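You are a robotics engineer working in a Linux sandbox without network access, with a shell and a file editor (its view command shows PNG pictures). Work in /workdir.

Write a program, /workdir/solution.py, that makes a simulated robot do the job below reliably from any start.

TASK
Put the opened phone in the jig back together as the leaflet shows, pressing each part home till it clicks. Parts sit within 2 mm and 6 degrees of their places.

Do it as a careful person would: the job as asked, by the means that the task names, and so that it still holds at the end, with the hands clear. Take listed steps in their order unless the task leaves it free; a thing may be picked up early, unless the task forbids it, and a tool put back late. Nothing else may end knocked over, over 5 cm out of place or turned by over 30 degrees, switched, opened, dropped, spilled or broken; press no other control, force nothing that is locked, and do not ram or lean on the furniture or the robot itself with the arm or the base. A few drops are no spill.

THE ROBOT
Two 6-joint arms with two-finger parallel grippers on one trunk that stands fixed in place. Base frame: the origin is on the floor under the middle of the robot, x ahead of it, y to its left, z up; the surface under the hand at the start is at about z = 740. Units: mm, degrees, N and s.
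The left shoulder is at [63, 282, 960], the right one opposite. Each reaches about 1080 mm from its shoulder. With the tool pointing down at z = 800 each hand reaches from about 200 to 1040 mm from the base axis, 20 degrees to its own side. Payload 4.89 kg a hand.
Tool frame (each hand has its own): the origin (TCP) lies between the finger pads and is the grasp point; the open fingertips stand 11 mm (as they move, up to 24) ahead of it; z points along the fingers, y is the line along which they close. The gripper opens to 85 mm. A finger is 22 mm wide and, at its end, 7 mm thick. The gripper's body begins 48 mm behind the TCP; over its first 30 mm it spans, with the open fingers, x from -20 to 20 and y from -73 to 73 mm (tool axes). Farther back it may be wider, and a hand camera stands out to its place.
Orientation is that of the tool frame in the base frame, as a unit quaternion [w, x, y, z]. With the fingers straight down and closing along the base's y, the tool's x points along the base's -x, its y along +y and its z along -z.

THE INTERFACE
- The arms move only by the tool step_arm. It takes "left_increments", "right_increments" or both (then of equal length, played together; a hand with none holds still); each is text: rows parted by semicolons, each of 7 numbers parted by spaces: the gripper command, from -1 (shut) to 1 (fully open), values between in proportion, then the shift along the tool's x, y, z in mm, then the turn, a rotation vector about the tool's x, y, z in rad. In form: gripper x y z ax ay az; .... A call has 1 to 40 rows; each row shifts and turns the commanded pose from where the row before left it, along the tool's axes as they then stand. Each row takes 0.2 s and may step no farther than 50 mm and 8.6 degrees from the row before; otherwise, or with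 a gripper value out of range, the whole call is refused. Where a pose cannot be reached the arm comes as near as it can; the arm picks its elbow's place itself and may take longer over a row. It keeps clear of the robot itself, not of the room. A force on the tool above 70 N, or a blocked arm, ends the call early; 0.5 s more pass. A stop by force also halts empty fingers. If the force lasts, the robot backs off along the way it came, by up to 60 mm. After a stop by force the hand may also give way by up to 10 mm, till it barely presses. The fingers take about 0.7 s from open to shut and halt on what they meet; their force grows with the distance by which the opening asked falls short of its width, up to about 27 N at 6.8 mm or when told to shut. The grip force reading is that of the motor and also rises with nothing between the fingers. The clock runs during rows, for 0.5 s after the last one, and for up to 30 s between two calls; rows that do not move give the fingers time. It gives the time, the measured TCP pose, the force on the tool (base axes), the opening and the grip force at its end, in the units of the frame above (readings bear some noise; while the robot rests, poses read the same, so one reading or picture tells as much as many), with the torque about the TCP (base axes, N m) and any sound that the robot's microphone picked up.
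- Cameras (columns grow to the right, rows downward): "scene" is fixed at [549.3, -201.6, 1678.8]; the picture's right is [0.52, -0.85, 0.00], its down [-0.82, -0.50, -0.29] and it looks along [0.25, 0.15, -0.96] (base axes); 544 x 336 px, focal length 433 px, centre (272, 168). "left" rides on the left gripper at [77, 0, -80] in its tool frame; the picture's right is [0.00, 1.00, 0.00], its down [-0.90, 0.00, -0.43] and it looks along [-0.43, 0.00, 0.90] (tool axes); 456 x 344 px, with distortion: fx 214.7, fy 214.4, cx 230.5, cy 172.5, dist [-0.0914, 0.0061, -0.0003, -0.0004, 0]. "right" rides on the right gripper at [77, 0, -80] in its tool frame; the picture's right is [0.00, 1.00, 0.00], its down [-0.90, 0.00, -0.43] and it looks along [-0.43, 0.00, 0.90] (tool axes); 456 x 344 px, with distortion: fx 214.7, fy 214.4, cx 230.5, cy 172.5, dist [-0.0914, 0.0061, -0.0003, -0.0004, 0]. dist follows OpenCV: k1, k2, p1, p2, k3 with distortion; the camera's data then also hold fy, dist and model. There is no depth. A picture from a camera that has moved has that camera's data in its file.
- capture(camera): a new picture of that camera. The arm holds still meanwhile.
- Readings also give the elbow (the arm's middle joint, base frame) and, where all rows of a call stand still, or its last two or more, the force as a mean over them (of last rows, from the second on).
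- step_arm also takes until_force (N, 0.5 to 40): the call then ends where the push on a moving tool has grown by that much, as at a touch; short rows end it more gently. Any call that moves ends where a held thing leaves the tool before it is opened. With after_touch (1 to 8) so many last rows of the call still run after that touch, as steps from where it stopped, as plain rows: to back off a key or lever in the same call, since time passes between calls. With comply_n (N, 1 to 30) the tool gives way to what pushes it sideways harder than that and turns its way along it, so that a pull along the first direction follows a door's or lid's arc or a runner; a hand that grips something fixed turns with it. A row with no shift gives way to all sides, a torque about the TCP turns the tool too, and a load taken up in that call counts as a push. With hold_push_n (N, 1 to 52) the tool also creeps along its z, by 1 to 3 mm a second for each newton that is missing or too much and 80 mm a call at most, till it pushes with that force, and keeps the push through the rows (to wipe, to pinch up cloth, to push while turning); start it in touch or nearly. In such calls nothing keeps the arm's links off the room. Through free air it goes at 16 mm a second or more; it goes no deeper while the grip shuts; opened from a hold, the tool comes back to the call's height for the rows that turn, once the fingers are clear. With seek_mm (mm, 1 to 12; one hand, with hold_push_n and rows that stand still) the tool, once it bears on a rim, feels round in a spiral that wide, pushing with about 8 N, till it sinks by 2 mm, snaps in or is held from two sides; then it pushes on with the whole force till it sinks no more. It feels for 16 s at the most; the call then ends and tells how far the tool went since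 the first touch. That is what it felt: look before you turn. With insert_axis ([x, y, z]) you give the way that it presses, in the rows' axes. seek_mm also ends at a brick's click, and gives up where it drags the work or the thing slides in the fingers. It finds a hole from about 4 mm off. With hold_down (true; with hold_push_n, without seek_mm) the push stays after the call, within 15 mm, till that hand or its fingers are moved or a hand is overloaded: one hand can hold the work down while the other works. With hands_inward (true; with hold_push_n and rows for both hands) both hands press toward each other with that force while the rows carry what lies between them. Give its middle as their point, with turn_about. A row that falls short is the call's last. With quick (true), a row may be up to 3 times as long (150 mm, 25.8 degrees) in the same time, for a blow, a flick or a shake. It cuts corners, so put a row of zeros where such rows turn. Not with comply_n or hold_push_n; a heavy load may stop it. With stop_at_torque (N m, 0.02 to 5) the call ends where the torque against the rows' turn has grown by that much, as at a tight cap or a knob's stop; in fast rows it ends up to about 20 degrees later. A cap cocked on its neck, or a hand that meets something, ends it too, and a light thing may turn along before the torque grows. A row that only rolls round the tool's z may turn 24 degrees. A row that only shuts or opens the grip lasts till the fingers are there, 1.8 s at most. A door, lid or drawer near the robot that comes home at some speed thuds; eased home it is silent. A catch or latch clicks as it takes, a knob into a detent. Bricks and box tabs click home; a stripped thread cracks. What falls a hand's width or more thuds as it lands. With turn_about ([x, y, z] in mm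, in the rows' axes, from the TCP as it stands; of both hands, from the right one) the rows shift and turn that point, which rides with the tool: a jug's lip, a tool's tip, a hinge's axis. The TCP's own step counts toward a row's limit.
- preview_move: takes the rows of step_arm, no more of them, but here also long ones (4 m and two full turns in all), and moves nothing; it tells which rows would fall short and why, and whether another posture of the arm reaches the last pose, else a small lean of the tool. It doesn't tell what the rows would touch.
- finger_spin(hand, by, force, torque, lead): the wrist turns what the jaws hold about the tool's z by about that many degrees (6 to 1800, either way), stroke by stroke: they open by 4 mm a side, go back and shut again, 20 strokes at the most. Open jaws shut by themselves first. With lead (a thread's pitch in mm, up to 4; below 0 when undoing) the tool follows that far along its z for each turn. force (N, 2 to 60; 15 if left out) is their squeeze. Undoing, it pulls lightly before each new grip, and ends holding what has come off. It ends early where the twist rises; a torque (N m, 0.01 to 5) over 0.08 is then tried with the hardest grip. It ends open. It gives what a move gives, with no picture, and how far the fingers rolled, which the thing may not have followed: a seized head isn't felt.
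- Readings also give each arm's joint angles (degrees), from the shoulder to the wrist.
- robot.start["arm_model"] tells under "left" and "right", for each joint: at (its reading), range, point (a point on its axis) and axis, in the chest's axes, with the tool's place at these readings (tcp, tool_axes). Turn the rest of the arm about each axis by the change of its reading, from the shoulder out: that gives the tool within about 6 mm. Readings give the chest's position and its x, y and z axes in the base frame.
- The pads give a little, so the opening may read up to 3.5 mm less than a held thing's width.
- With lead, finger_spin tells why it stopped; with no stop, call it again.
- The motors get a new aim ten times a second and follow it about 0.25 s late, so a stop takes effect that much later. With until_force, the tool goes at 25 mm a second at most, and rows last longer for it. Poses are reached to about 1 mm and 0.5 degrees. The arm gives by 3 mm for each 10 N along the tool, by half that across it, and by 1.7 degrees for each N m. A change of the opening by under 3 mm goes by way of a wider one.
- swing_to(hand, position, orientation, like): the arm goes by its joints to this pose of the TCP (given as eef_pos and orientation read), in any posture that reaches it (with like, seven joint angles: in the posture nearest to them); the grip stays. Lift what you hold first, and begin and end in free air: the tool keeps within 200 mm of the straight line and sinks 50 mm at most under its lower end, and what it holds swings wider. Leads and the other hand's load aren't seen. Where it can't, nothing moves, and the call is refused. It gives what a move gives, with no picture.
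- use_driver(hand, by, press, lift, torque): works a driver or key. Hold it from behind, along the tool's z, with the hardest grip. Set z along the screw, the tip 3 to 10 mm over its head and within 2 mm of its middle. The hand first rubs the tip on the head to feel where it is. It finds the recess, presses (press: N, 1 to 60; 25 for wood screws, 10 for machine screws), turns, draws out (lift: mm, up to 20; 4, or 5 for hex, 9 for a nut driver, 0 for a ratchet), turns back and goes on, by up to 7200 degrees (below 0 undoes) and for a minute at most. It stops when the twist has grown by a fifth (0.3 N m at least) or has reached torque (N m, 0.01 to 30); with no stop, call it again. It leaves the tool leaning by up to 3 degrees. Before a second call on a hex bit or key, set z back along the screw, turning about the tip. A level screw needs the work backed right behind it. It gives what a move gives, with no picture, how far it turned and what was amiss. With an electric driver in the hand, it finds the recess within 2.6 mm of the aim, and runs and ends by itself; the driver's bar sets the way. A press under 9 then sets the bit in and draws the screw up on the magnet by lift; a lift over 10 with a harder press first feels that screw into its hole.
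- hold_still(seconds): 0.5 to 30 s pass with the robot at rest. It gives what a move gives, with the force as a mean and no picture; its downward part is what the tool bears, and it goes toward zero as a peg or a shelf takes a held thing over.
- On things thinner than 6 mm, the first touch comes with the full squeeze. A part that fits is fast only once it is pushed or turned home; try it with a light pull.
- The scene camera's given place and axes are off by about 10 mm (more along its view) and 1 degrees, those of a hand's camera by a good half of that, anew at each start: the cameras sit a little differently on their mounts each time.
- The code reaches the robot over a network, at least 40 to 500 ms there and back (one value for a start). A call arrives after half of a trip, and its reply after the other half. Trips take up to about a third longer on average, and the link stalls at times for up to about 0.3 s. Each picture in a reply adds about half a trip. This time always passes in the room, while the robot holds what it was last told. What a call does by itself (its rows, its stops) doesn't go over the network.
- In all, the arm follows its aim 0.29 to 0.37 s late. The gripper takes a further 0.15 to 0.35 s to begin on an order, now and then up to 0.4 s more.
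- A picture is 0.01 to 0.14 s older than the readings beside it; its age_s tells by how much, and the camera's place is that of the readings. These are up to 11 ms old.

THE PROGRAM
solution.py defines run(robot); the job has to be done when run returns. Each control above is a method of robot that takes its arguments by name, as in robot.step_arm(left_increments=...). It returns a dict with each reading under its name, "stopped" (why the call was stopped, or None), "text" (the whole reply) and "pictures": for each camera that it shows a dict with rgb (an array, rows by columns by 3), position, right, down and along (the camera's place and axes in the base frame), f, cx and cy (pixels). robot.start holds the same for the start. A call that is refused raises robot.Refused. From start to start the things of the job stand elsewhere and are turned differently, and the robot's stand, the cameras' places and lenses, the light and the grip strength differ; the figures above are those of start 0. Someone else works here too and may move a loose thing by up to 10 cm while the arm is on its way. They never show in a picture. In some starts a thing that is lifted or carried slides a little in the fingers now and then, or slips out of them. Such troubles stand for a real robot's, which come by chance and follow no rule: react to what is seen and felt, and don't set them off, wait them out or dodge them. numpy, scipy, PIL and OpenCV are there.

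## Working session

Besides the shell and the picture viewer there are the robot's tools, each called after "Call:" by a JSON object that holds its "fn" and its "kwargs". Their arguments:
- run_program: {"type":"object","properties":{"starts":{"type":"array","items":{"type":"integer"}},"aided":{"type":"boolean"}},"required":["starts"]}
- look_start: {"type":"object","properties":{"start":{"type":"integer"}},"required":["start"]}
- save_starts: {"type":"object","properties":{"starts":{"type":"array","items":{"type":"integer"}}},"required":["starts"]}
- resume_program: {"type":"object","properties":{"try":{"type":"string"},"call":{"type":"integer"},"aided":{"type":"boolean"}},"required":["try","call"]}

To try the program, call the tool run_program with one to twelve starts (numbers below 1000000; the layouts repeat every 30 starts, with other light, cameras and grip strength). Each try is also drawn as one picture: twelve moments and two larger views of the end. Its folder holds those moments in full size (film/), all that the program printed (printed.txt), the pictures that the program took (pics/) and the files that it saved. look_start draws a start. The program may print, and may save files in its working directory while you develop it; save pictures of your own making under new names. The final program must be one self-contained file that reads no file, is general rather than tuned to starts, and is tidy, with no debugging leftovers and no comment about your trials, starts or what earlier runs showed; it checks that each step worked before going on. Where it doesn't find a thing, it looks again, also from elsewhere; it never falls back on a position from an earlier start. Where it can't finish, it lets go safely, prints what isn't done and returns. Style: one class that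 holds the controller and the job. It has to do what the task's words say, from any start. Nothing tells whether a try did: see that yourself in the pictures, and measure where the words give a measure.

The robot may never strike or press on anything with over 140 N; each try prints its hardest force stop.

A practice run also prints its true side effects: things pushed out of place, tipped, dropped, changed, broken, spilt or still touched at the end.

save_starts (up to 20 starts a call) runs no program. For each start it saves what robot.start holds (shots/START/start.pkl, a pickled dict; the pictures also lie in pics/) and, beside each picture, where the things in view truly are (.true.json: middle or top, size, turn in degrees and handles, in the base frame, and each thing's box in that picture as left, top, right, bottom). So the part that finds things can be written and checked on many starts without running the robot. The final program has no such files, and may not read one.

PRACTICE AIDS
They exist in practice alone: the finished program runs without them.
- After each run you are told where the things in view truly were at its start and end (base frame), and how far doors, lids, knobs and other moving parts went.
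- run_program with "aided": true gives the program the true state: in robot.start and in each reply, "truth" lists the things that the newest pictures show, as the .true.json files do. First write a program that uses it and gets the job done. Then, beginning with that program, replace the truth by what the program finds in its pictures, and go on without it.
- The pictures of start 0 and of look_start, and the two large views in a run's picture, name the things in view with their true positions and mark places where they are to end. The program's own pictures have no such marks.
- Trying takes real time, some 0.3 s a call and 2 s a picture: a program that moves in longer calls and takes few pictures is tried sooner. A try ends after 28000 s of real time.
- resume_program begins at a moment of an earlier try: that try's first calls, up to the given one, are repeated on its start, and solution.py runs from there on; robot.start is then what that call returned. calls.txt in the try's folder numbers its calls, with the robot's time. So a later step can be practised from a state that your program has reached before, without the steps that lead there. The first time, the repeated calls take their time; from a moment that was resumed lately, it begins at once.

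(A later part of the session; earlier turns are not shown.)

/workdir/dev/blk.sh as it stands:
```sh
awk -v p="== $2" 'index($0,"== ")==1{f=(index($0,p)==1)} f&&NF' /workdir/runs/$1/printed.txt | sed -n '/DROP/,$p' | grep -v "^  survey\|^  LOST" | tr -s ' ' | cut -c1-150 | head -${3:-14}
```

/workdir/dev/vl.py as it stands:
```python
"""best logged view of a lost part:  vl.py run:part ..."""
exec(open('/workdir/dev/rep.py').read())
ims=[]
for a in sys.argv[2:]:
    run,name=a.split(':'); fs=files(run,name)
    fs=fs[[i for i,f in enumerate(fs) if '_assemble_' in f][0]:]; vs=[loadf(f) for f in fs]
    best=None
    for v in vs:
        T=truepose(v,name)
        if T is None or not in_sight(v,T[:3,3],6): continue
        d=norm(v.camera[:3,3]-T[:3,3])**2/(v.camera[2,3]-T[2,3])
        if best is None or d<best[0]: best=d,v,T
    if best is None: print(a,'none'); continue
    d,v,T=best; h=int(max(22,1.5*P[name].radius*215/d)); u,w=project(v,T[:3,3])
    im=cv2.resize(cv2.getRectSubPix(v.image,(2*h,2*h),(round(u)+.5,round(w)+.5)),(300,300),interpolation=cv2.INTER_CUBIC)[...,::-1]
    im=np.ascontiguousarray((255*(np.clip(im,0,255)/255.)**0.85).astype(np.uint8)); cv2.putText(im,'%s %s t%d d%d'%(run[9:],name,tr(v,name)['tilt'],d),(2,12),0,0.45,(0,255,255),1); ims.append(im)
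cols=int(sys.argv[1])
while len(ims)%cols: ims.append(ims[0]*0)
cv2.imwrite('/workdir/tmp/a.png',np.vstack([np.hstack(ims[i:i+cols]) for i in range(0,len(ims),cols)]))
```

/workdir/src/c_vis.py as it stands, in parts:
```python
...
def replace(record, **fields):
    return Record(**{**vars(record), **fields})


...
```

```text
truly, at the start (base frame, mm): earpiece middle [675.0, 93.0, 755.0], turned -34.0 degrees; green port board middle [867.0, -219.0, 755.0], turned -57.0 degrees; blue main board middle [566.0, 50.0, 754.0], turned 56.0 degrees; large shield can middle [605.0, -17.0, 753.0], turned -34.0 degrees; small shield can middle [638.0, 35.0, 753.0], turned -34.0 degrees; large camera middle [658.0, 179.0, 755.0], turned -34.0 degrees; sim card middle [937.0, -176.0, 753.0], turned -57.0 degrees; grey camera cover middle [616.0, 127.0, 752.0], turned -34.0 degrees; black loudspeaker middle [834.0, -168.0, 753.0], turned -57.0 degrees; orange-tipped battery middle [780.0, -238.0, 756.0], turned 123.0 degrees; teal back cover middle [834.0, 42.0, 758.0], turned -45.0 degrees; blue parts rest middle [620.0, 84.0, 746.0], turned -34.0 degrees; blue parts rest middle [852.0, -192.0, 746.0], turned -57.0 degrees; open handset middle [742.0, -50.0, 754.0], turned -45.0 degrees; charger board middle [967.0, -313.0, 757.0], turned -45.0 degrees; phone leaflet middle [940.0, 179.0, 873.0], turned -49.0 degrees
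truly, at the end (base frame, mm): earpiece middle [699.0, -7.0, 755.0], turned -46.0 degrees; green port board middle [866.0, -222.0, 755.0], turned -58.0 degrees; blue main board middle [738.0, -46.0, 754.0], turned -46.0 degrees; large shield can middle [737.0, -22.0, 755.0], turned -46.0 degrees; small shield can middle [698.0, -30.0, 755.0], turned -45.0 degrees; large camera middle [711.0, -18.0, 756.0], turned -46.0 degrees; sim card middle [716.0, -44.0, 755.0], turned -45.0 degrees; grey camera cover middle [616.0, 128.0, 752.0], turned -34.0 degrees; black loudspeaker middle [834.0, -171.0, 753.0], turned -58.0 degrees; orange-tipped battery middle [751.0, -69.0, 756.0], turned -45.0 degrees; teal back cover middle [742.0, -50.0, 758.0], turned -45.0 degrees
                                                                                                                                                                                                                                                                                                                                                                                                                                                                                                                                                                                                                                                                                                                                                                                                                                                                                                                                                                                                                                                                                                                                                                                                                                                                                                                                                                                                                                                                                                                                                                                                                                                                                    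                                                                                                                                                                                                                                                                                                                                                                                                                                                                                                                                                                                                                                                                                                                                                                                                                                                                                                            end

start 11: the program ran to its end; ended at 2158 s after 1109 calls; force stops 0; side effects: none; picture: runs/030_start11/film.png
truly, at the start (base frame, mm): earpiece middle [623.0, 22.0, 755.0], turned -38.0 degrees; green port board middle [902.0, -229.0, 755.0], turned -56.0 degrees; blue main board middle [512.0, -14.0, 754.0], turned 52.0 degrees; large shield can middle [547.0, -84.0, 753.0], turned -38.0 degrees; small shield can middle [583.0, -33.0, 753.0], turned -38.0 degrees; large camera middle [612.0, 108.0, 755.0], turned -38.0 degrees; sim card middle [972.0, -186.0, 753.0], turned -56.0 degrees; grey camera cover middle [567.0, 60.0, 752.0], turned -38.0 degrees; black loudspeaker middle [869.0, -180.0, 753.0], turned -56.0 degrees; orange-tipped battery middle [817.0, -250.0, 756.0], turned 124.0 degrees; teal back cover middle [789.0, 52.0, 758.0], turned -46.0 degrees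; blue parts rest middle [569.0, 16.0, 746.0], turned -38.0 degrees; open handset middle [742.0, -49.0, 754.0], turned -45.0 degrees; blue parts rest middle [887.0, -203.0, 746.0], turned -56.0 degrees; blue parts rest middle [789.0, 52.0, 749.0], turned -46.0 degrees; phone leaflet middle [911.0, 218.0, 873.0], turned -49.0 degrees
truly, at the end (base frame, mm): green port board middle [902.0, -229.0, 755.0], turned -56.0 degrees; blue main board middle [739.0, -46.0, 754.0], turned -45.0 degrees; large shield can middle [738.0, -22.0, 755.0], turned -45.0 degrees; small shield can middle [698.0, -30.0, 755.0], turned 135.0 degrees; large camera middle [711.0, -18.0, 756.0], turned 45.0 degrees; grey camera cover middle [569.0, 61.0, 752.0], turned -38.0 degrees; black loudspeaker middle [869.0, -180.0, 753.0], turned -56.0 degrees; orange-tipped battery middle [752.0, -69.0, 756.0], turned -45.0 degrees; teal back cover middle [743.0, -49.0, 758.0], turned -45.0 degrees
                                                                                                                                                                                                                                                                                                                                                                                                                                                                                                                                                                                                                                                                                                                                                                                                                                                                                                                                                                                                                                                                                                                                                                                                                                                                                                                                                                                                                                                                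                                                                                                                                                                                                                                                                                                                                                                                                                                                                                                                                                                                                                                                                                                                                                                                                                                                                                                                                                                                                                                                                                                                                end

start 17: the program ran to its end; ended at 3493 s after 1668 calls; force stops 0; side effects: none; picture: runs/030_start17/film.png
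truly, at the start (base frame, mm): earpiece middle [710.0, 131.0, 755.0], turned -62.0 degrees; green port board middle [879.0, -220.0, 755.0], turned -36.0 degrees; blue main board middle [594.0, 144.0, 754.0], turned 28.0 degrees; large shield can middle [597.0, 66.0, 753.0], turned -62.0 degrees; small shield can middle [651.0, 97.0, 753.0], turned -62.0 degrees; large camera middle [735.0, 215.0, 755.0], turned -62.0 degrees; sim card middle [930.0, -156.0, 753.0], turned -36.0 degrees; grey camera cover middle [674.0, 189.0, 752.0], turned -62.0 degrees; black loudspeaker middle [831.0, -185.0, 753.0], turned -36.0 degrees; orange-tipped battery middle [806.0, -269.0, 756.0], turned 144.0 degrees; teal back cover middle [914.0, 1.0, 758.0], turned -42.0 degrees; blue parts rest middle [657.0, 149.0, 746.0], turned -62.0 degrees; open handset middle [742.0, -50.0, 754.0], turned -45.0 degrees
truly, at the end (base frame, mm): earpiece middle [709.0, 117.0, 752.0], turned -19.0 degrees; green port board middle [880.0, -220.0, 755.0], turned -37.0 degrees; grey camera cover middle [674.0, 186.0, 752.0], turned -63.0 degrees; black loudspeaker middle [832.0, -184.0, 753.0], turned -37.0 degrees; teal back cover middle [742.0, -50.0, 758.0], turned -45.0 degrees
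                                                                                                                                                                                                                                                                                                                                                                                                                                                                                                                                                                                                                                                                                                                                                                                                                                                                                                                                                                                                                                                                                                                                                                                                                                                                                                                                                                                                                                                                                                                                                                                                                                                                                                                                                                                                                                                                                                                                                                                                                                                                                                                                                                                                                                                                                                                                                                                                                                                                                                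                                                                                                end

start 19: the program ran to its end; ended at 3388 s after 1735 calls; force stops 0; side effects: none; picture: runs/030_start19/film.png
truly, at the start (base frame, mm): earpiece middle [660.0, 75.0, 755.0], turned -37.0 degrees; small camera middle [689.0, 121.0, 755.0], turned -37.0 degrees; green port board middle [927.0, -178.0, 755.0], turned -29.0 degrees; blue main board middle [549.0, 38.0, 754.0], turned 53.0 degrees; large shield can middle [585.0, -31.0, 753.0], turned -37.0 degrees; small shield can middle [621.0, 20.0, 753.0], turned -37.0 degrees; large camera middle [648.0, 162.0, 755.0], turned -37.0 degrees; sim card middle [969.0, -107.0, 753.0], turned -29.0 degrees; grey camera cover middle [603.0, 113.0, 752.0], turned -37.0 degrees; black loudspeaker middle [875.0, -148.0, 753.0], turned -29.0 degrees; orange-tipped battery middle [860.0, -235.0, 756.0], turned 151.0 degrees; teal back cover middle [835.0, 34.0, 758.0], turned -47.0 degrees; blue parts rest middle [605.0, 69.0, 746.0], turned -37.0 degrees; phone leaflet middle [947.0, 177.0, 873.0], turned -46.0 degrees; blue parts rest middle [835.0, 34.0, 749.0], turned -47.0 degrees; open handset middle [742.0, -50.0, 754.0], turned -45.0 degrees
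truly, at the end (base frame, mm): earpiece middle [700.0, -7.0, 755.0], turned -46.0 degrees; green port board middle [927.0, -178.0, 755.0], turned -29.0 degrees; blue main board middle [739.0, -46.0, 754.0], turned -45.0 degrees; large shield can middle [738.0, -22.0, 755.0], turned -46.0 degrees; small shield can middle [632.0, -12.0, 741.0], turned -105.0 degrees; large camera middle [680.0, 64.0, 745.0], turned -30.0 degrees; sim card middle [714.0, -41.0, 756.0], turned -48.0 degrees; grey camera cover middle [604.0, 119.0, 752.0], turned -36.0 degrees; black loudspeaker middle [875.0, -148.0, 753.0], turned -29.0 degrees; orange-tipped battery middle [752.0, -69.0, 756.0], turned -45.0 degrees; teal back cover middle [743.0, -50.0, 758.0], turned -45.0 degrees
                                                                                                                                                                                                                                                                                                                                                                                                                                                                                                                                                                                                                                                                                                                                                                                                                                                                                                                                                                                                                                                                                                                                                                                                                                                                                                                                                                                                                                                                                                                                                                                                                                                                                    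                                                                                                                                                                                                                                                                                                                                                                                                                                                                                                                                                                                                                                                                                                                                                                                                                                                                                                            end

start 20: the program ran to its end; ended at 2190 s after 1047 calls; force stops 0; side effects: none; picture: runs/030_start20/film.png
truly, at the start (base frame, mm): green port board middle [931.0, -171.0, 755.0], turned -39.0 degrees; blue main board middle [523.0, 56.0, 754.0], turned 66.0 degrees; large shield can middle [574.0, -3.0, 753.0], turned -24.0 degrees; small shield can middle [597.0, 54.0, 753.0], turned -24.0 degrees; large camera middle [591.0, 199.0, 755.0], turned -24.0 degrees; sim card middle [984.0, -109.0, 753.0], turned -39.0 degrees; grey camera cover middle [559.0, 141.0, 752.0], turned -24.0 degrees; black loudspeaker middle [884.0, -133.0, 753.0], turned -39.0 degrees; orange-tipped battery middle [855.0, -216.0, 756.0], turned 141.0 degrees; teal back cover middle [810.0, 39.0, 758.0], turned -42.0 degrees; blue parts rest middle [570.0, 99.0, 746.0], turned -24.0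 degrees; open handset middle [742.0, -50.0, 754.0], turned -45.0 degrees; blue parts rest middle [810.0, 39.0, 749.0], turned -42.0 degrees
truly, at the end (base frame, mm): green port board middle [932.0, -171.0, 755.0], turned -39.0 degrees; sim card middle [959.0, -100.0, 745.0], turned -44.0 degrees; grey camera cover middle [559.0, 141.0, 752.0], turned -24.0 degrees; black loudspeaker middle [885.0, -133.0, 753.0], turned -39.0 degrees; orange-tipped battery middle [751.0, -69.0, 756.0], turned -45.0 degrees; teal back cover middle [743.0, -49.0, 758.0], turned -46.0 degrees
                                                                                                                                                                                                                                                                                                                                                                                                                                                                                                                                                                                                                                                                                                                                                                                                                                                                                                                                                                                                                                                                                                                                                                                                                                                                                                                                                                                                                                                                                                                                                                                                                                                                                                                                                                                                                                                                                 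                                                                                                                                                                                                                                                                                                                                                                                                                                                                                                                                                                                                                                                                                                               end
```

```bash
cd /workdir; python3 dev/sum3.py 030 | cut -c1-400 | grep -v '^  [0-9]* *$'
```

```text
small camera
  1  mG(-81,24,72 t0 z-3)cEG>6i*Pi ok
  10 mG(-150,94,16 t0 z-8)cEG>i*Pi ok
  11 mG(-127,18,7 t0 z-8)cEG>5i*Si ok
  17 mG(-76,75,173 t0 z-13)cEG>i*Pi ok
  19 mG(?)c(t0 z-8)EG>6i*Pi ok
  2  mG(-164,55,-20 t90 z-8)cceDGturnedc(t180 z-13)eDGturnedc(t90 z-13)eDGturnedceDGturnedc(t0 z-13)EG>i*Pi ok
  20 mG(-125,47,41 t0 z-13)cEG>i*Pi ok
  3  mG(-160,75,7 t0 z-13)cEG>i*Pi ok
earpiece
  1  mG(-114,5,16 t0 z-13)cEG>i*Pi ok
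  10 mG(-61,-0,-1 t0 z1)cEi*Pi ok
  11 mG(-126,-39,6 t0 z-8)cEBxEGSTOPPEDx(-127,-38,6 t0 z-8)ESTIREG>13i*Pi ok
  17 mG(-144,96,-17 t0 z-8)cEGx(-141,94,26 t90 z-8)ecedeeeSTIReceDeee/eee/eeeSTIRecedeeeSTIRecedeeeSTIReceDBx(-141,92,26 t90 z-8)eDSTOPPEDGxedcedeeeSTIRecedeee/eee/eeeSTIRecedeeeSTIRecedeeeSTIRecedeee/eee/eeeSTIRecedeeeSTIR FAIL home
  19 mG(-75,2,3 t0 z1)cEG>i*Pi ok
  2  mG(-128,-1,-26 t0 z-13)ccEG>i*Si ok
  20 mG(-138,13,160 t180 z-13)ceDGturnedc(t0 z-13)EG>i*Pi ok
  3  mG(-104,30,53 t180 z-13)ceDGturnedcc(t0 z-13)edeeSTIRecEG>i*Pi ok
  5  mG(-108,-6,12 t0 z-13)cEG>i*Pi ok
  7  mG(-160,17,-1 t0 z-13)cEG>i*Pi ok
coin motor
  10 mG(139,53,-11 t0 z-8)cedEGSTOPPEDx(137,52,-3 t0 z-8)EG>i*Pi ok
  17 mG(125,45,16 t0 z-8)cEGSTOPPEDx(125,43,13 t0 z-8)EG>9i*Pi ok
  2  mG(?)c(t0 z-13)EBx(103,65,70 t0 z-13)EBxESTIRESTOPPEDGx(102,64,75 t0 z-13)EGxESTIREGx(101,63,46 t86 z-10)(t90 z-15)ecedeeeSTIRecedeee/eeE/eeeSTIRecedeeeSTIRecedeeeSTIRecedeee/eee/eeeSTIRecedeeeSTIR FAIL home
  20 mG(117,71,7 t0 z-13)cEGSTOPPED(110,75,42 t0 z-13)cEG>i*Pi ok
  5  mG(157,77,-19 t0 z-8)cEG>i*Pi ok
  7  mG(?)c(t19 z-4)EG>5i*Pi ok
main board
  11 mGSTOPPED(-6,1,0 t1 z1)cEiSi*Pi ok
small can
  1  mG(-96,-18,15 t0 z-13)cEG>i*Pi ok
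  10 mG(-44,-21,-173 t180 z2)ceDGx(-42,-23,-179 t169 z1)eDGturnedc(t180 z-13)eDGturnedceDGturnedc(t0 z-13)EG>i*Pi ok
  11 mG(-43,-57,172 t180 z-13)ceDBxeDBxeDSTIReDGx(-47,-78,172 t180 z-13)eDGxeDSTIReDGx(?)eDGxeDSTIReDGxedceDGturnedc(t180 z-13)eDGturnedc(t0 z-13)EG>i*Pi ok
  17 m(t0 z-8)EG(-79,22,48 t151 z-3)ceDGx(-79,21,63 t147 z-3)eDGturnedc(t0 z-13)EG>i*Pi ok
  19 mG(-115,-28,-36 t37 z-13)cExExESTIR(t18 z-13)EGx(-109,-35,-64 t0 z-13)EGxESTIREBx(-108,-35,-62 t0 z-13)EGx(-109,-36,-63 t0 z-13)ESTIREBx(-108,-35,-59 t0 z-13)EBxESTIREGSTOPPEDx(-105,-52,-58 t0 z-13) FAIL home
  2  mG(-53,-16,-54 t101 z2)c(t92 z2)eDpopGpopSTOPPEDx(-62,-11,-23 t162 z1)eD*Gx(-59,-10,-36 t165 z1)ie okPPPPPP FAIL again
  20 mG(-116,-20,23 t0 z-13)cEG>i*Pi ok
  3  mG(-115,-21,7 t0 z-13)cEG>i*Pi ok
  5  mG(-117,-51,-159 t180 z-13)ceDGturnedccedeeSTIRecceDGturnedc(t0 z-13)EG>i*Pi ok
  7  mG(-161,-43,-176 t148 z-13)ceDBxeDGx(-163,-43,-8 t90 z-13)edcede/eee/eeeSTIR(t0 z-13)EG>i*Pi ok
large can
  1  mG(-79,-35,9 t3 z-3)cEG>i*Pi ok
  10 mG(-100,-58,22 t17 z-13)ccEG>i*Pi ok
  11 .(t0 z-2)emG(-30,2,-2 t1 z2)cEG>i*Pi ok
  17 mG(-161,-12,-18 t25 z-13)cEG>6i*Pi ok
  19 mG(-98,-69,8 t0 z-13)cEGx(-99,-69,10 t0 z-6)EBx(-99,-69,9 t0 z-13)ESTIREG>i*Pi ok
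  2  mG(-54,-1,-13 t6 z2)ccEG>11i*Si ok
  20 mG(-31,11,-0 t0 z2)cEG>i*Pi ok
  3  mG(-32,10,1 t0 z2)cEG>i*Pi ok
  5  mG(-62,-36,-5 t23 z-3)cEG>i*Pi ok
  7  mG(-146,-82,1 t0 z-13)cEG>i*Pi ok
large camera
  1  mG(-257,62,21 t0 z-8)cEG>i*Pi ok
  10 mG(-110,54,-157 t180 z-13)ceDGturnedc(t0 z-13)EG>i*Pi ok
  17 mG(-172,156,-19 t0 z-8)ccEG>i*Pi ok
  19 mG(-126,35,8 t43 z-13)cExExESTIR(t37 z-13)EBx(-124,35,11 t37 z-13)EBxESTIR(t32 z-13)EBx(-124,35,4 t32 z-13)EGSTOPPEDx(-124,35,6 t38 z-13)ESTIR(t37 z-13)EBx(-124,35,8 t37 z-13)EGSTOPPEDx(-125,35,9 t46 z-13)ESTIR(t40 z-13)EBx(-124,36,15 t40 z-13) FAIL home
  2  mG(-96,-0,-92 t90 z-13)cedeeeSTIRecedeeeSTIR(t0 z-13)EG>i*Pi ok
  20 mG(-196,47,23 t0 z-8)cEG>i*Pi ok
  3  mG(-151,49,21 t0 z-13)cEG>i*Pi ok
  5  mG(-176,14,16 t0 z-8)cEG>i*Pi ok
  7  mG(-191,56,2 t0 z-8)ccEG>5i*Pi ok
sim card
  1  mG(38,2,1 t7 z0)ccEGx(35,4,-5 t0 z0)ESTOPPEDGx(35,4,0 t0 z0)ESTIREG>i*Pi ok
  10 mG(121,27,-8 t16 z-13)cEG>i*Pi ok
  11 mG(110,33,-14 t0 z-13)cEGx(110,32,-14 t0 z-7)EBx(111,33,-10 t0 z-13)ESTIREGx(115,51,-12 t0 z-6)EG>i*Pi ok
  17 mG(127,33,8 t0 z-8)cESTOPPEDG>i*Pi ok
  19 mG(74,58,-16 t180 z-13)cceDGturnedc(t0 z-13)EGx(-2,-129,-104 t0 z-7)EGSTOPPEDx(-3,-131,-103 t0 z-13)ESTIREG>iPSiPSiPS(t2 z3)EGpopSTOPPEDx(-20,-15,-1 t2 z5)Ei*Si okPPPPPPPPP FAIL again
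  2  mG(87,67,-63 t168 z-13)cceDGturnedc(t0 z-13)edeeeSTIRecedeee/eee/EGx(-8,-123,-89 t0 z-13)EGx(-8,-123,-89 t0 z-6)ESTIREGSTOPPEDx(-28,-128,-90 t0 z-13)EGx(-29,-127,-90 t0 z-8)ESTIREGx(-21,-110,-93 t0 z-13)EGx(-21,-110,-93 t0 z-6)ESTIREGSTOPPEDx(-27,-129,-95 t0 z-13)EGx(-27,-128,-95 t0 z-6) FAIL home
  20 mG(188,117,1 t0 z-8)cEBxEBx(189,118,1 t0 z-8)ESTIREBxEBxESTIREGxEBxESTIREBxEBxESTIREBx FAIL home
  3  mG(23,4,4 t0 z0)cESTOPPEDGx(25,5,4 t0 z0)EG(28,5,-9 t0 z0)cEBx(27,4,-9 t0 z0)EGSTOPPEDx(25,4,-9 t0 z0)ESTIRESTOPPEDGx(22,-4,-12 t0 z0)EGSTOPPEDx(21,-5,-13 t0 z0)ESTIRESTOPPEDGx(30,-8,-12 t0 z0)EGx(30,-7,-12 t0 z0)ESTIREGx(13,-12,-12 t0 z0)EBx FAIL home
  5  mG(100,33,0 t0 z-13)cEG>i*Pi ok
  7  mG(133,88,177 t180 z-13)ceDGSTOPPEDxeDBxeDSTIReDSTOPPEDGx(127,61,178 t180 z-13)eDSTOPPEDGx(126,61,177 t180 z-13)eDSTIReDGSTOPPEDx(105,54,178 t180 z-13)eDGSTOPPEDx(103,51,178 t180 z-13)eDSTIReDGSTOPPEDx(108,32,178 t180 z-13)eDGx(109,35,179 t180 z-13)eDSTIReDSTOPPEDGx(111,14,179 t180 z-13) FAIL home
battery
  19 mG>iSiPPPS(t1 z4)EiSiPPPSEG>iPPPSiPPPSEiPPPSiPPPSEG>i*Pi ok
  3  mG>i*Ppopi okP*PpopPPPPPPPPP FAIL again
back cover
  1  mG(27,112,1 t0 z3)cEG>i*Pi ok
  10 mG(1,117,0 t0 z3)cEG>i*Pi ok
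  11 mG(-33,88,-1 t5 z1)cEG>i*Pi ok
  17 mG(81,151,3 t0 z3)EG>i*Pi ok
  19 mG(6,102,-3 t25 z-13)cEG(-3,50,0 t28 z3)popc(t16 z-13)EBx(0,52,0 t16 z-13)EBxESTIREBx(-1,51,1 t16 z-13)EBxESTIR(t17 z-13)EG>i*Pi okPPPPPPPPPPPPPPP FAIL again
  2  (t16 z-14)ed//.EG(17,93,9 t15 z-14)cEG>i*Pi ok
  20 mG(-3,41,4 t14 z-8)cEBx(-3,42,3 t20 z-13)EBxESTIR(t1 z3)EG>i*Pi ok
  3  mG(-42,102,7 t0 z3)cEG>i*Pi ok
  5  mG(18,135,2 t0 z3)cEG>i*Pi ok
  7  mG(-1,-0,0 t0 z4)cEi*Pi ok
12 of 100
```

```bash
cd /workdir && cat > tmp/t.py <<'EOF'
import glob,re,numpy as np,sys
for d in sorted(sum((glob.glob('/workdir/runs/%s*'%a) for a in sys.argv[1].split(',')),[])):
    txt='\n'.join(l.rstrip() for l in open(d+'/printed.txt') if l.strip())
    for b in re.split(r'\n(?===)',txt)[1:]:
        name=b[3:].split(' t ')[0]
        if name not in sys.argv[2:]: continue
        ls=[re.sub(' +',' ',l.strip()).replace('[ ','[') for l in b.split('\n')]
        for i,l in enumerate(ls):
            if l.startswith('gripped') and 'lean 0' not in l and i>3:
                nxt=[x for x in ls[i+1:i+5] if not x.startswith('STOPPED')]
                res='OK '+nxt[0].split('op')[1][:11] if nxt[0].startswith('over') else nxt[0].split(']')[1]+' z'+nxt[1].split(' z')[-1] if nxt[0].startswith('MISS') else nxt[0][:10]
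                print(d[14:].replace('start',''),name[:4],'S' if ls[i-1].startswith('STOP') else ' ',l[14:],'->','S' if ls[i+1].startswith('STOP') else '',res)
EOF
python3 tmp/t.py 030 "sim card" | cut -c1-170
```

```text
030_1 sim    15.0 yaw -44 lean 20 [1.28 -0. 1.85] op 11.7 0.9 true [-3.15 2.05 -5.59] tilt 0 z [0. 1.] ->   11.3 0.1 z [0. 1.]
030_1 sim  S 22.0 yaw 39 lean 20 [1.46 -2.42 3.23] op 19.2 2.8 true [-1.8 0. 5.8] tilt 0 z [0. 1.] ->   18.1 0.3 z [0. 1.]
030_1 sim    15.0 yaw 135 lean 20 [1.74 -1.03 2.95] op 13.4 5.1 true [0.32 -0.11 0.1 ] tilt 0 z [0. 1.] ->  OK  13.4/5.2 t
030_10 sim    15.0 yaw -53 lean 20 [-0.52 -0.38 0.57] op 15.4 17.6 true [0.9 -0.18 1.08] tilt 15 z [-13. -6.] ->  OK  15.4/18.3 
030_11 sim    15.0 yaw -59 lean 20 [1. 0.21 2.99] op 12.0 4.5 true [-0.17 0.03 0.09] tilt 0 z [-13. -12.] ->   12.8 3.6 z [-7. -6.]
030_11 sim    15.0 yaw 123 lean 20 [1.67 1.07 2.75] op 12.8 5.6 true [-0.1 0.64 0.29] tilt 0 z [-13. -12.] ->   12.8 5.1 z [-6. -5.]
030_11 sim    22.0 yaw 33 lean 20 [1.15 -0.84 3.06] op 20.3 6.5 true [0.27 0.24 0.84] tilt 0 z [-13. -12.] ->  OK  20.3/6.5 t
030_17 sim  S 15.0 yaw 142 lean 20 [1.43 0.41 3.04] op 14.9 8.7 true [0.24 0.17 0.76] tilt 3 z [-7. -5.] ->  OK  14.9/16.1 
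030_19 sim    22.0 yaw 29 lean 32 [3.95 0.06 0.87] op 20.4 4.2 true [0.03 -0.02 0.45] tilt 180 z [-13. -12.] ->  turned sim
030_19 sim    22.0 yaw 122 lean 20 [0.85 -0.01 2.56] op 19.7 4.1 true [0.23 -0.07 -0.54] tilt 0 z [-13. -12.] ->   19.7 3.6 z [-7. -6.]
030_19 sim    22.0 yaw -59 lean 20 [1.16 -0.49 3.09] op 18.3 2.7 true [0.35 0.04 0.58] tilt 1 z [-13. -12.] -> S  17.3 0.2 z [-13. -12.]
030_19 sim    15.0 yaw 32 lean 20 [1.34 -0.49 2.37] op 13.2 4.1 true [0.11 0.49 0.8 ] tilt 1 z [-13. -12.] ->  OK  13.2/4.0 t
030_19 sim    15.0 yaw -44 lean 20 [1.86 -1.21 1.54] op 12.0 2.7 true [1.68 1.35 3.14] tilt 4 z [3. 6.] ->  HEARD ['po
030_2 sim    15.0 yaw 71 lean 32 [2.06 -0.16 1.17] op 14.8 12.5 true [0.07 0.5 -0.2 ] tilt 168 z [-13. -7.] ->  turned sim
030_2 sim    22.0 yaw 137 lean 20 [0.23 -1.24 3.6 ] op 17.9 0.4 true [-8.83 0.41 -0.87] tilt 0 z [-13. -12.] ->   17.9 0.0 z [-13. -12.]
030_2 sim    15.0 yaw 46 lean 20 [1.16 -0.91 2.39] op 12.4 5.0 true [-0.17 -0.89 0.2 ] tilt 0 z [-13. -12.] ->   11.9 5.3 z [-6. -6.]
030_2 sim    22.0 yaw -44 lean 20 [1.57 -1.17 2.48] op 20.0 6.5 true [-0.34 0.07 -0.24] tilt 0 z [-13. -12.] -> S  17.2 0.1 z [-13. -12.]
030_2 sim    15.0 yaw 45 lean 20 [1.47 1.68 2.39] op 12.7 6.2 true [0.07 -0.12 0.01] tilt 0 z [-13. -12.] ->   12.7 6.1 z [-8. -7.]
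030_2 sim    22.0 yaw -49 lean 20 [0.29 -0.6 2.94] op 19.8 6.1 true [-0.15 -0.36 0.55] tilt 0 z [-13. -12.] ->   17.5 0.1 z [-13. -12.]
030_2 sim    15.0 yaw 42 lean 20 [0.23 -0.41 3.05] op 12.6 5.6 true [0.25 -0.31 0.41] tilt 0 z [-13. -12.] ->   12.6 4.8 z [-6. -6.]
030_2 sim    22.0 yaw 130 lean 20 [0.66 0.78 3.02] op 18.3 4.8 true [-0.84 0.37 0.43] tilt 1 z [-13. -12.] -> S  21.3 0.0 z [-13. -12.]
030_2 sim    15.0 yaw 40 lean 20 [2.4 0.37 2.05] op 12.9 6.0 true [0.17 -0.02 0.11] tilt 0 z [-13. -12.] ->   12.9 5.5 z [-6. -5.]
030_20 sim    5.0 yaw -40 lean 40 [4.44 0.88 2.63] op 11.0 0.3 true [0.23 -0.69 -3.29] tilt 0 z [-8. -7.] ->   10.3 0.0 z [-8. -7.]
030_3 sim  S 22.0 yaw 49 lean 20 [1.3 -0.4 3.89] op 17.5 1.4 true [1.61 1.03 0.02] tilt 1 z [0. 1.] ->   17.0 0.1 z [0. 1.]
030_3 sim    15.0 yaw 139 lean 20 [2.83 -4.17 3.36] op 13.1 6.4 true [-0.3 -1.79 -3.58] tilt 1 z [0. 1.] ->  LOST at [-
030_3 sim    22.0 yaw 36 lean 20 [2.54 -0.73 3.16] op 17.9 3.1 true [-1.42 0.72 0.27] tilt 2 z [0. 2.] -> S  17.2 0.1 z [0. 1.]
030_3 sim  S 15.0 yaw 124 lean 20 [1.61 0.8 3.85] op 10.4 0.1 true [-0.28 9.6 -1.33] tilt 0 z [0. 1.] ->   10.4 0.0 z [0. 1.]
030_3 sim    22.0 yaw 33 lean 20 [2.75 -0.83 3.35] op 18.2 3.1 true [-0.62 0.48 -0.22] tilt 1 z [0. 1.] -> S  17.6 0.1 z [0. 1.]
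030_3 sim  S 15.0 yaw -59 lean 20 [2.02 0.19 3.79] op 10.9 0.0 true [-0.27 -1.8 1.52] tilt 0 z [0. 1.] ->   10.9 0.0 z [0. 1.]
030_3 sim    22.0 yaw 33 lean 20 [2.97 -0.09 3.06] op 18.0 0.1 true [-1.53 1.07 0.05] tilt 0 z [0. 1.] ->   18.0 0.0 z [0. 1.]
030_3 sim    15.0 yaw 123 lean 20 [1.95 0.69 3.41] op 11.6 0.9 true [0.49 1.38 -0.04] tilt 0 z [0. 1.] ->   11.3 0.2 z [0. 1.]
030_5 sim    15.0 yaw -45 lean 20 [1.46 -0.25 2.63] op 13.1 4.2 true [0.45 0.02 0.8 ] tilt 0 z [-13. -12.] ->  OK  13.1/4.2 t
030_7 sim    15.0 yaw -48 lean 32 [3.16 0.48 1.88] op 10.5 0.0 true [0.03 1.48 0.07] tilt 180 z [-13. -12.] -> S  10.5 0.1 z [-13. -12.]
030_7 sim  S 15.0 yaw -48 lean 32 [3.3 1.8 2.15] op 11.0 0.0 true [-0.26 7.75 1.09] tilt 180 z [-13. -12.] ->   11.0 0.0 z [-13. -12.]
030_7 sim  S 22.0 yaw 43 lean 32 [3.96 -2.5 1.96] op 16.7 0.0 true [3.61 0.52 -1.03] tilt 179 z [-13. -12.] ->   17.8 0.1 z [-13. -12.]
030_7 sim    15.0 yaw -47 lean 32 [2.75 -0.75 2.02] op 11.0 3.1 true [0.55 0.89 0.31] tilt 179 z [-13. -12.] -> S  14.0 0.1 z [-13. -12.]
030_7 sim    22.0 yaw 43 lean 32 [2.78 -0.26 2.11] op 17.8 0.7 true [1.03 -0.39 -0.35] tilt 180 z [-13. -12.] -> S  17.1 0.1 z [-13. -12.]
030_7 sim    15.0 yaw 133 lean 32 [3.27 0.49 1.34] op 12.5 4.6 true [-0.12 0.13 0.19] tilt 180 z [-13. -12.] -> S  10.1 0.0 z [-13. -12.]
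030_7 sim    15.0 yaw 133 lean 32 [1.87 -0.19 2.1 ] op 12.8 6.7 true [0.21 0.59 0.3 ] tilt 180 z [-13. -12.] ->   9.5 0.0 z [-13. -12.]
030_7 sim  S 22.0 yaw 44 lean 32 [3.42 -0.12 2.3 ] op 21.7 0.0 true [4.07 0.47 0.26] tilt 180 z [-13. -12.] ->   18.1 0.0 z [-13. -12.]
```

```bash
cd /workdir && f(){ sh dev/blk.sh $1 "$2" 400 | grep "stirr\|^ true\|blocked\|changed" | head -$3; }; f 030_start19 "large camera" 16; echo; f 030_start19 "small can" 18; echo; f 030_start17 "earpiece" 24; echo; f 030_start2 "coin motor" 26; echo; f 030_start20 "sim card" 12;  python3 dev/vl.py 5 "030_start19:large camera" "030_start19:small can" "030_start17:earpiece" "030_start2:coin motor" "030_start20:sim card"
```

```text
 true [-125.75 34.66 8.03] tilt 43 z [-13. -3.]
 changed 2.55 [-124.5 34.5 -10. ]
 changed 1.11 [-25.5 -24. 4. ]
 changed 1.09 [-30. 81. 4.]
 true [-125.75 34.66 8.03] tilt 43 z [-13. -3.]
 true [-125.75 34.66 8.03] tilt 43 z [-13. -3.]
 stirring 0 [-120.03 38.41 18.9 134.87] f [-0.7, 0.4, 0.9] 
 stirred 0 [-105.05 53.41 10.5 134.87] f [-0.8, 0.3, 3.1] 
 blocked large camera [ 2.26 -0.37 6.13]
 true [-124.34 34.66 11.03] tilt 37 z [-13. -3.]
 blocked large camera [1.97 0.29 5.62]
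 true [-124.34 34.66 11.03] tilt 37 z [-13. -3.]
 stirring 1 [-122.36 40.89 19.3 164.93] f [0.7, 0.0, 1.6] 
 stirred 1 [-116.65 61.61 10.7 164.93] f [-1.7, -0.8, 4.3] 
 blocked large camera [ 2.09 -0.52 5.04]
 true [-123.63 35.37 4.03] tilt 32 z [-13. -4.]

 true [-115.11 -28.26 -35.97] tilt 37 z [-13. -1.]
 changed 2.46 [-115.5 -27. -10. ]
 changed 1.04 [-30. -27. 4.]
 changed 0.96 [ 9. 84. 4.]
 true [-115.11 -28.26 -35.97] tilt 37 z [-13. -1.]
 true [-115.11 -28.26 -35.97] tilt 37 z [-13. -1.]
 stirring 0 [-118.79 -23.74 17.8 44.8 ] f [-0.8, 0.0, -0.6] 
 stirred 0 [-134. -8.4 15.7 44.92] f [-0.9, -3.1, 2.5] 
 true [-108.75 -34.62 -63.97] tilt 0 z [-13. -11.]
 true [-108.75 -34.62 -63.97] tilt 0 z [-13. -11.]
 stirring 1 [-103.94 -39.29 15.4 44.69] f [0.3, 0.0, 0.0] 
 stirred 1 [-91.13 -55.19 10.6 45.15] f [-6.2, 3.6, 2.9] 
 blocked small can [2.3 0.3 5.49]
 true [-108.04 -35.33 -61.97] tilt 0 z [-13. -11.]
 true [-108.75 -36.04 -62.97] tilt 0 z [-13. -11.]
 stirring 2 [-106.49 -30.38 15.4 165.44] f [0.1, -0.5, -0.3] 
 stirred 2 [-100.91 -10.08 10.7 165.44] f [-1.2, -1.4, 3.2] 
 blocked small can [2.04 0.25 5.28]

 true [-144.16 95.77 -17.04] tilt 0 z [-8. -5.]
 changed 1.54 [-145.5 93. -10. ]
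 true [-140.63 93.65 25.96] tilt 90 z [-8. 6.]
 changed 2.13 [-168. 31.5 -10. ]
 changed 1.96 [-187.5 -10.5 -10. ]
 changed 1.79 [-235.5 -1.5 -3. ]
 stirring 0 [-168.32 31.93 24.39 134.8 ] f [-0.2, 0.6, 0.5] 
 stirred 0 [-161.45 38.65 24.19 134.8 ] f [-2.0, -1.0, 3.3] 
 changed 2.44 [-171. 30. -10.]
 changed 2.27 [-186. -10.5 -10. ]
 changed 2.09 [-240. 25.5 -10. ]
 stirring 1 [-170.44 29.67 24.29 105.06] f [-0.7, 0.5, 0.4] 
 stirred 1 [-191.23 24.03 15.49 105.22] f [1.8, -1.9, 3.0] 
 changed 2.55 [-175.5 28.5 -10. ]
 changed 2.30 [-186. -10.5 -10. ]
 changed 2.19 [-166.5 39. 4. ]
 stirring 2 [-175.32 28.47 25.99 104.96] f [0.4, -0.2, -0.9] 
 stirred 2 [-184.09 26.22 23.79 104.96] f [0.3, 0.1, 0.2] 
 changed 2.78 [-181.5 30. -10. ]
 changed 2.36 [-166.5 37.5 4. ]
 changed 2.27 [-186. -10.5 -10. ]
 stirring 3 [-181.4 30.74 18.19 74.76] f [0.3, 0.2, -0.8] 
 stirred 3 [-202.61 36.97 16.29 74.76] f [-0.4, -0.5, 0.1] 
 changed 2.86 [-189. 31.5 -10. ]

 true -
 changed 2.93 [102. 63. -10.]
 changed 1.79 [106.5 57. 4. ]
 changed 0.96 [96. 45. 4.]
 blocked coin motor [1.89 0.25 5.18]
 true [102.86 64.59 70.13] tilt 0 z [-13. -10.]
 blocked coin motor [1.98 0.21 5.68]
 true [102.86 64.59 70.13] tilt 0 z [-13. -10.]
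 stirring 0 [107.46 60.57 13.86 45.02] f [-0.4, -0.2, 0.2] 
 stirred 0 [122.2 46.6 10.76 45.13] f [-0.6, 1.4, 3.5] 
 true [102.15 63.88 75.13] tilt 0 z [-13. -10.]
 true [102.15 63.88 75.13] tilt 0 z [-13. -10.]
 stirring 1 [104.29 57.8 13.96 15.23] f [-0.3, 0.9, 0.5] 
 stirred 1 [109.42 37.88 11.06 15.23] f [0.8, 0.8, 2.8] 
 true [101.45 63.17 46.13] tilt 86 z [-10. 4.]
 changed 4.00 [-13.5 64.5 -10. ]
 changed 4.00 [ 3. 64.5 -10. ]
 changed 4.00 [ 19.5 67.5 -10. ]
 stirring 2 [-14.59 63.96 22.26 104.98] f [-0.3, -0.3, -0.1] 
 stirred 2 [-21.94 61.97 24.26 104.98] f [0.0, -1.1, 0.6] 
 changed 4.00 [-13.5 63. -10. ]
 changed 4.00 [ 3. 64.5 -10. ]
 changed 4.00 [ 19.5 66. -10. ]
 stirring 3 [-13.46 63.83 22.26 74.93] f [-0.2, -1.3, -0.4] 
 stirred 3 [-33.06 69.08 22.46 74.93] f [0.0, -1.1, 2.1] 
 changed 4.00 [-13.5 64.5 -10. ]

 true [188.08 116.92 0.95] tilt 0 z [-8. -7.]
 changed 1.64 [187.5 117. -10. ]
 blocked sim card [2.85 0.29 9. ]
 true [188.08 116.92 0.95] tilt 0 z [-8. -7.]
 blocked sim card [3.73 0.47 8.51]
 true [188.79 117.63 0.95] tilt 0 z [-8. -7.]
 stirring 0 [177.32 100.95 16.01 129.57] f [0.4, -0.2, 0.9] 
 stirred 0 [161.75 85.83 16.01 129.56] f [3.2, -0.3, 2.7] 
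 blocked sim card [5.5 0.66 8.64]
 true [188.79 117.63 0.95] tilt 0 z [-8. -7.]
 blocked sim card [ 4.85 -0.89 8.47]
 true [188.79 117.63 0.95] tilt 0 z [-8. -7.]
```

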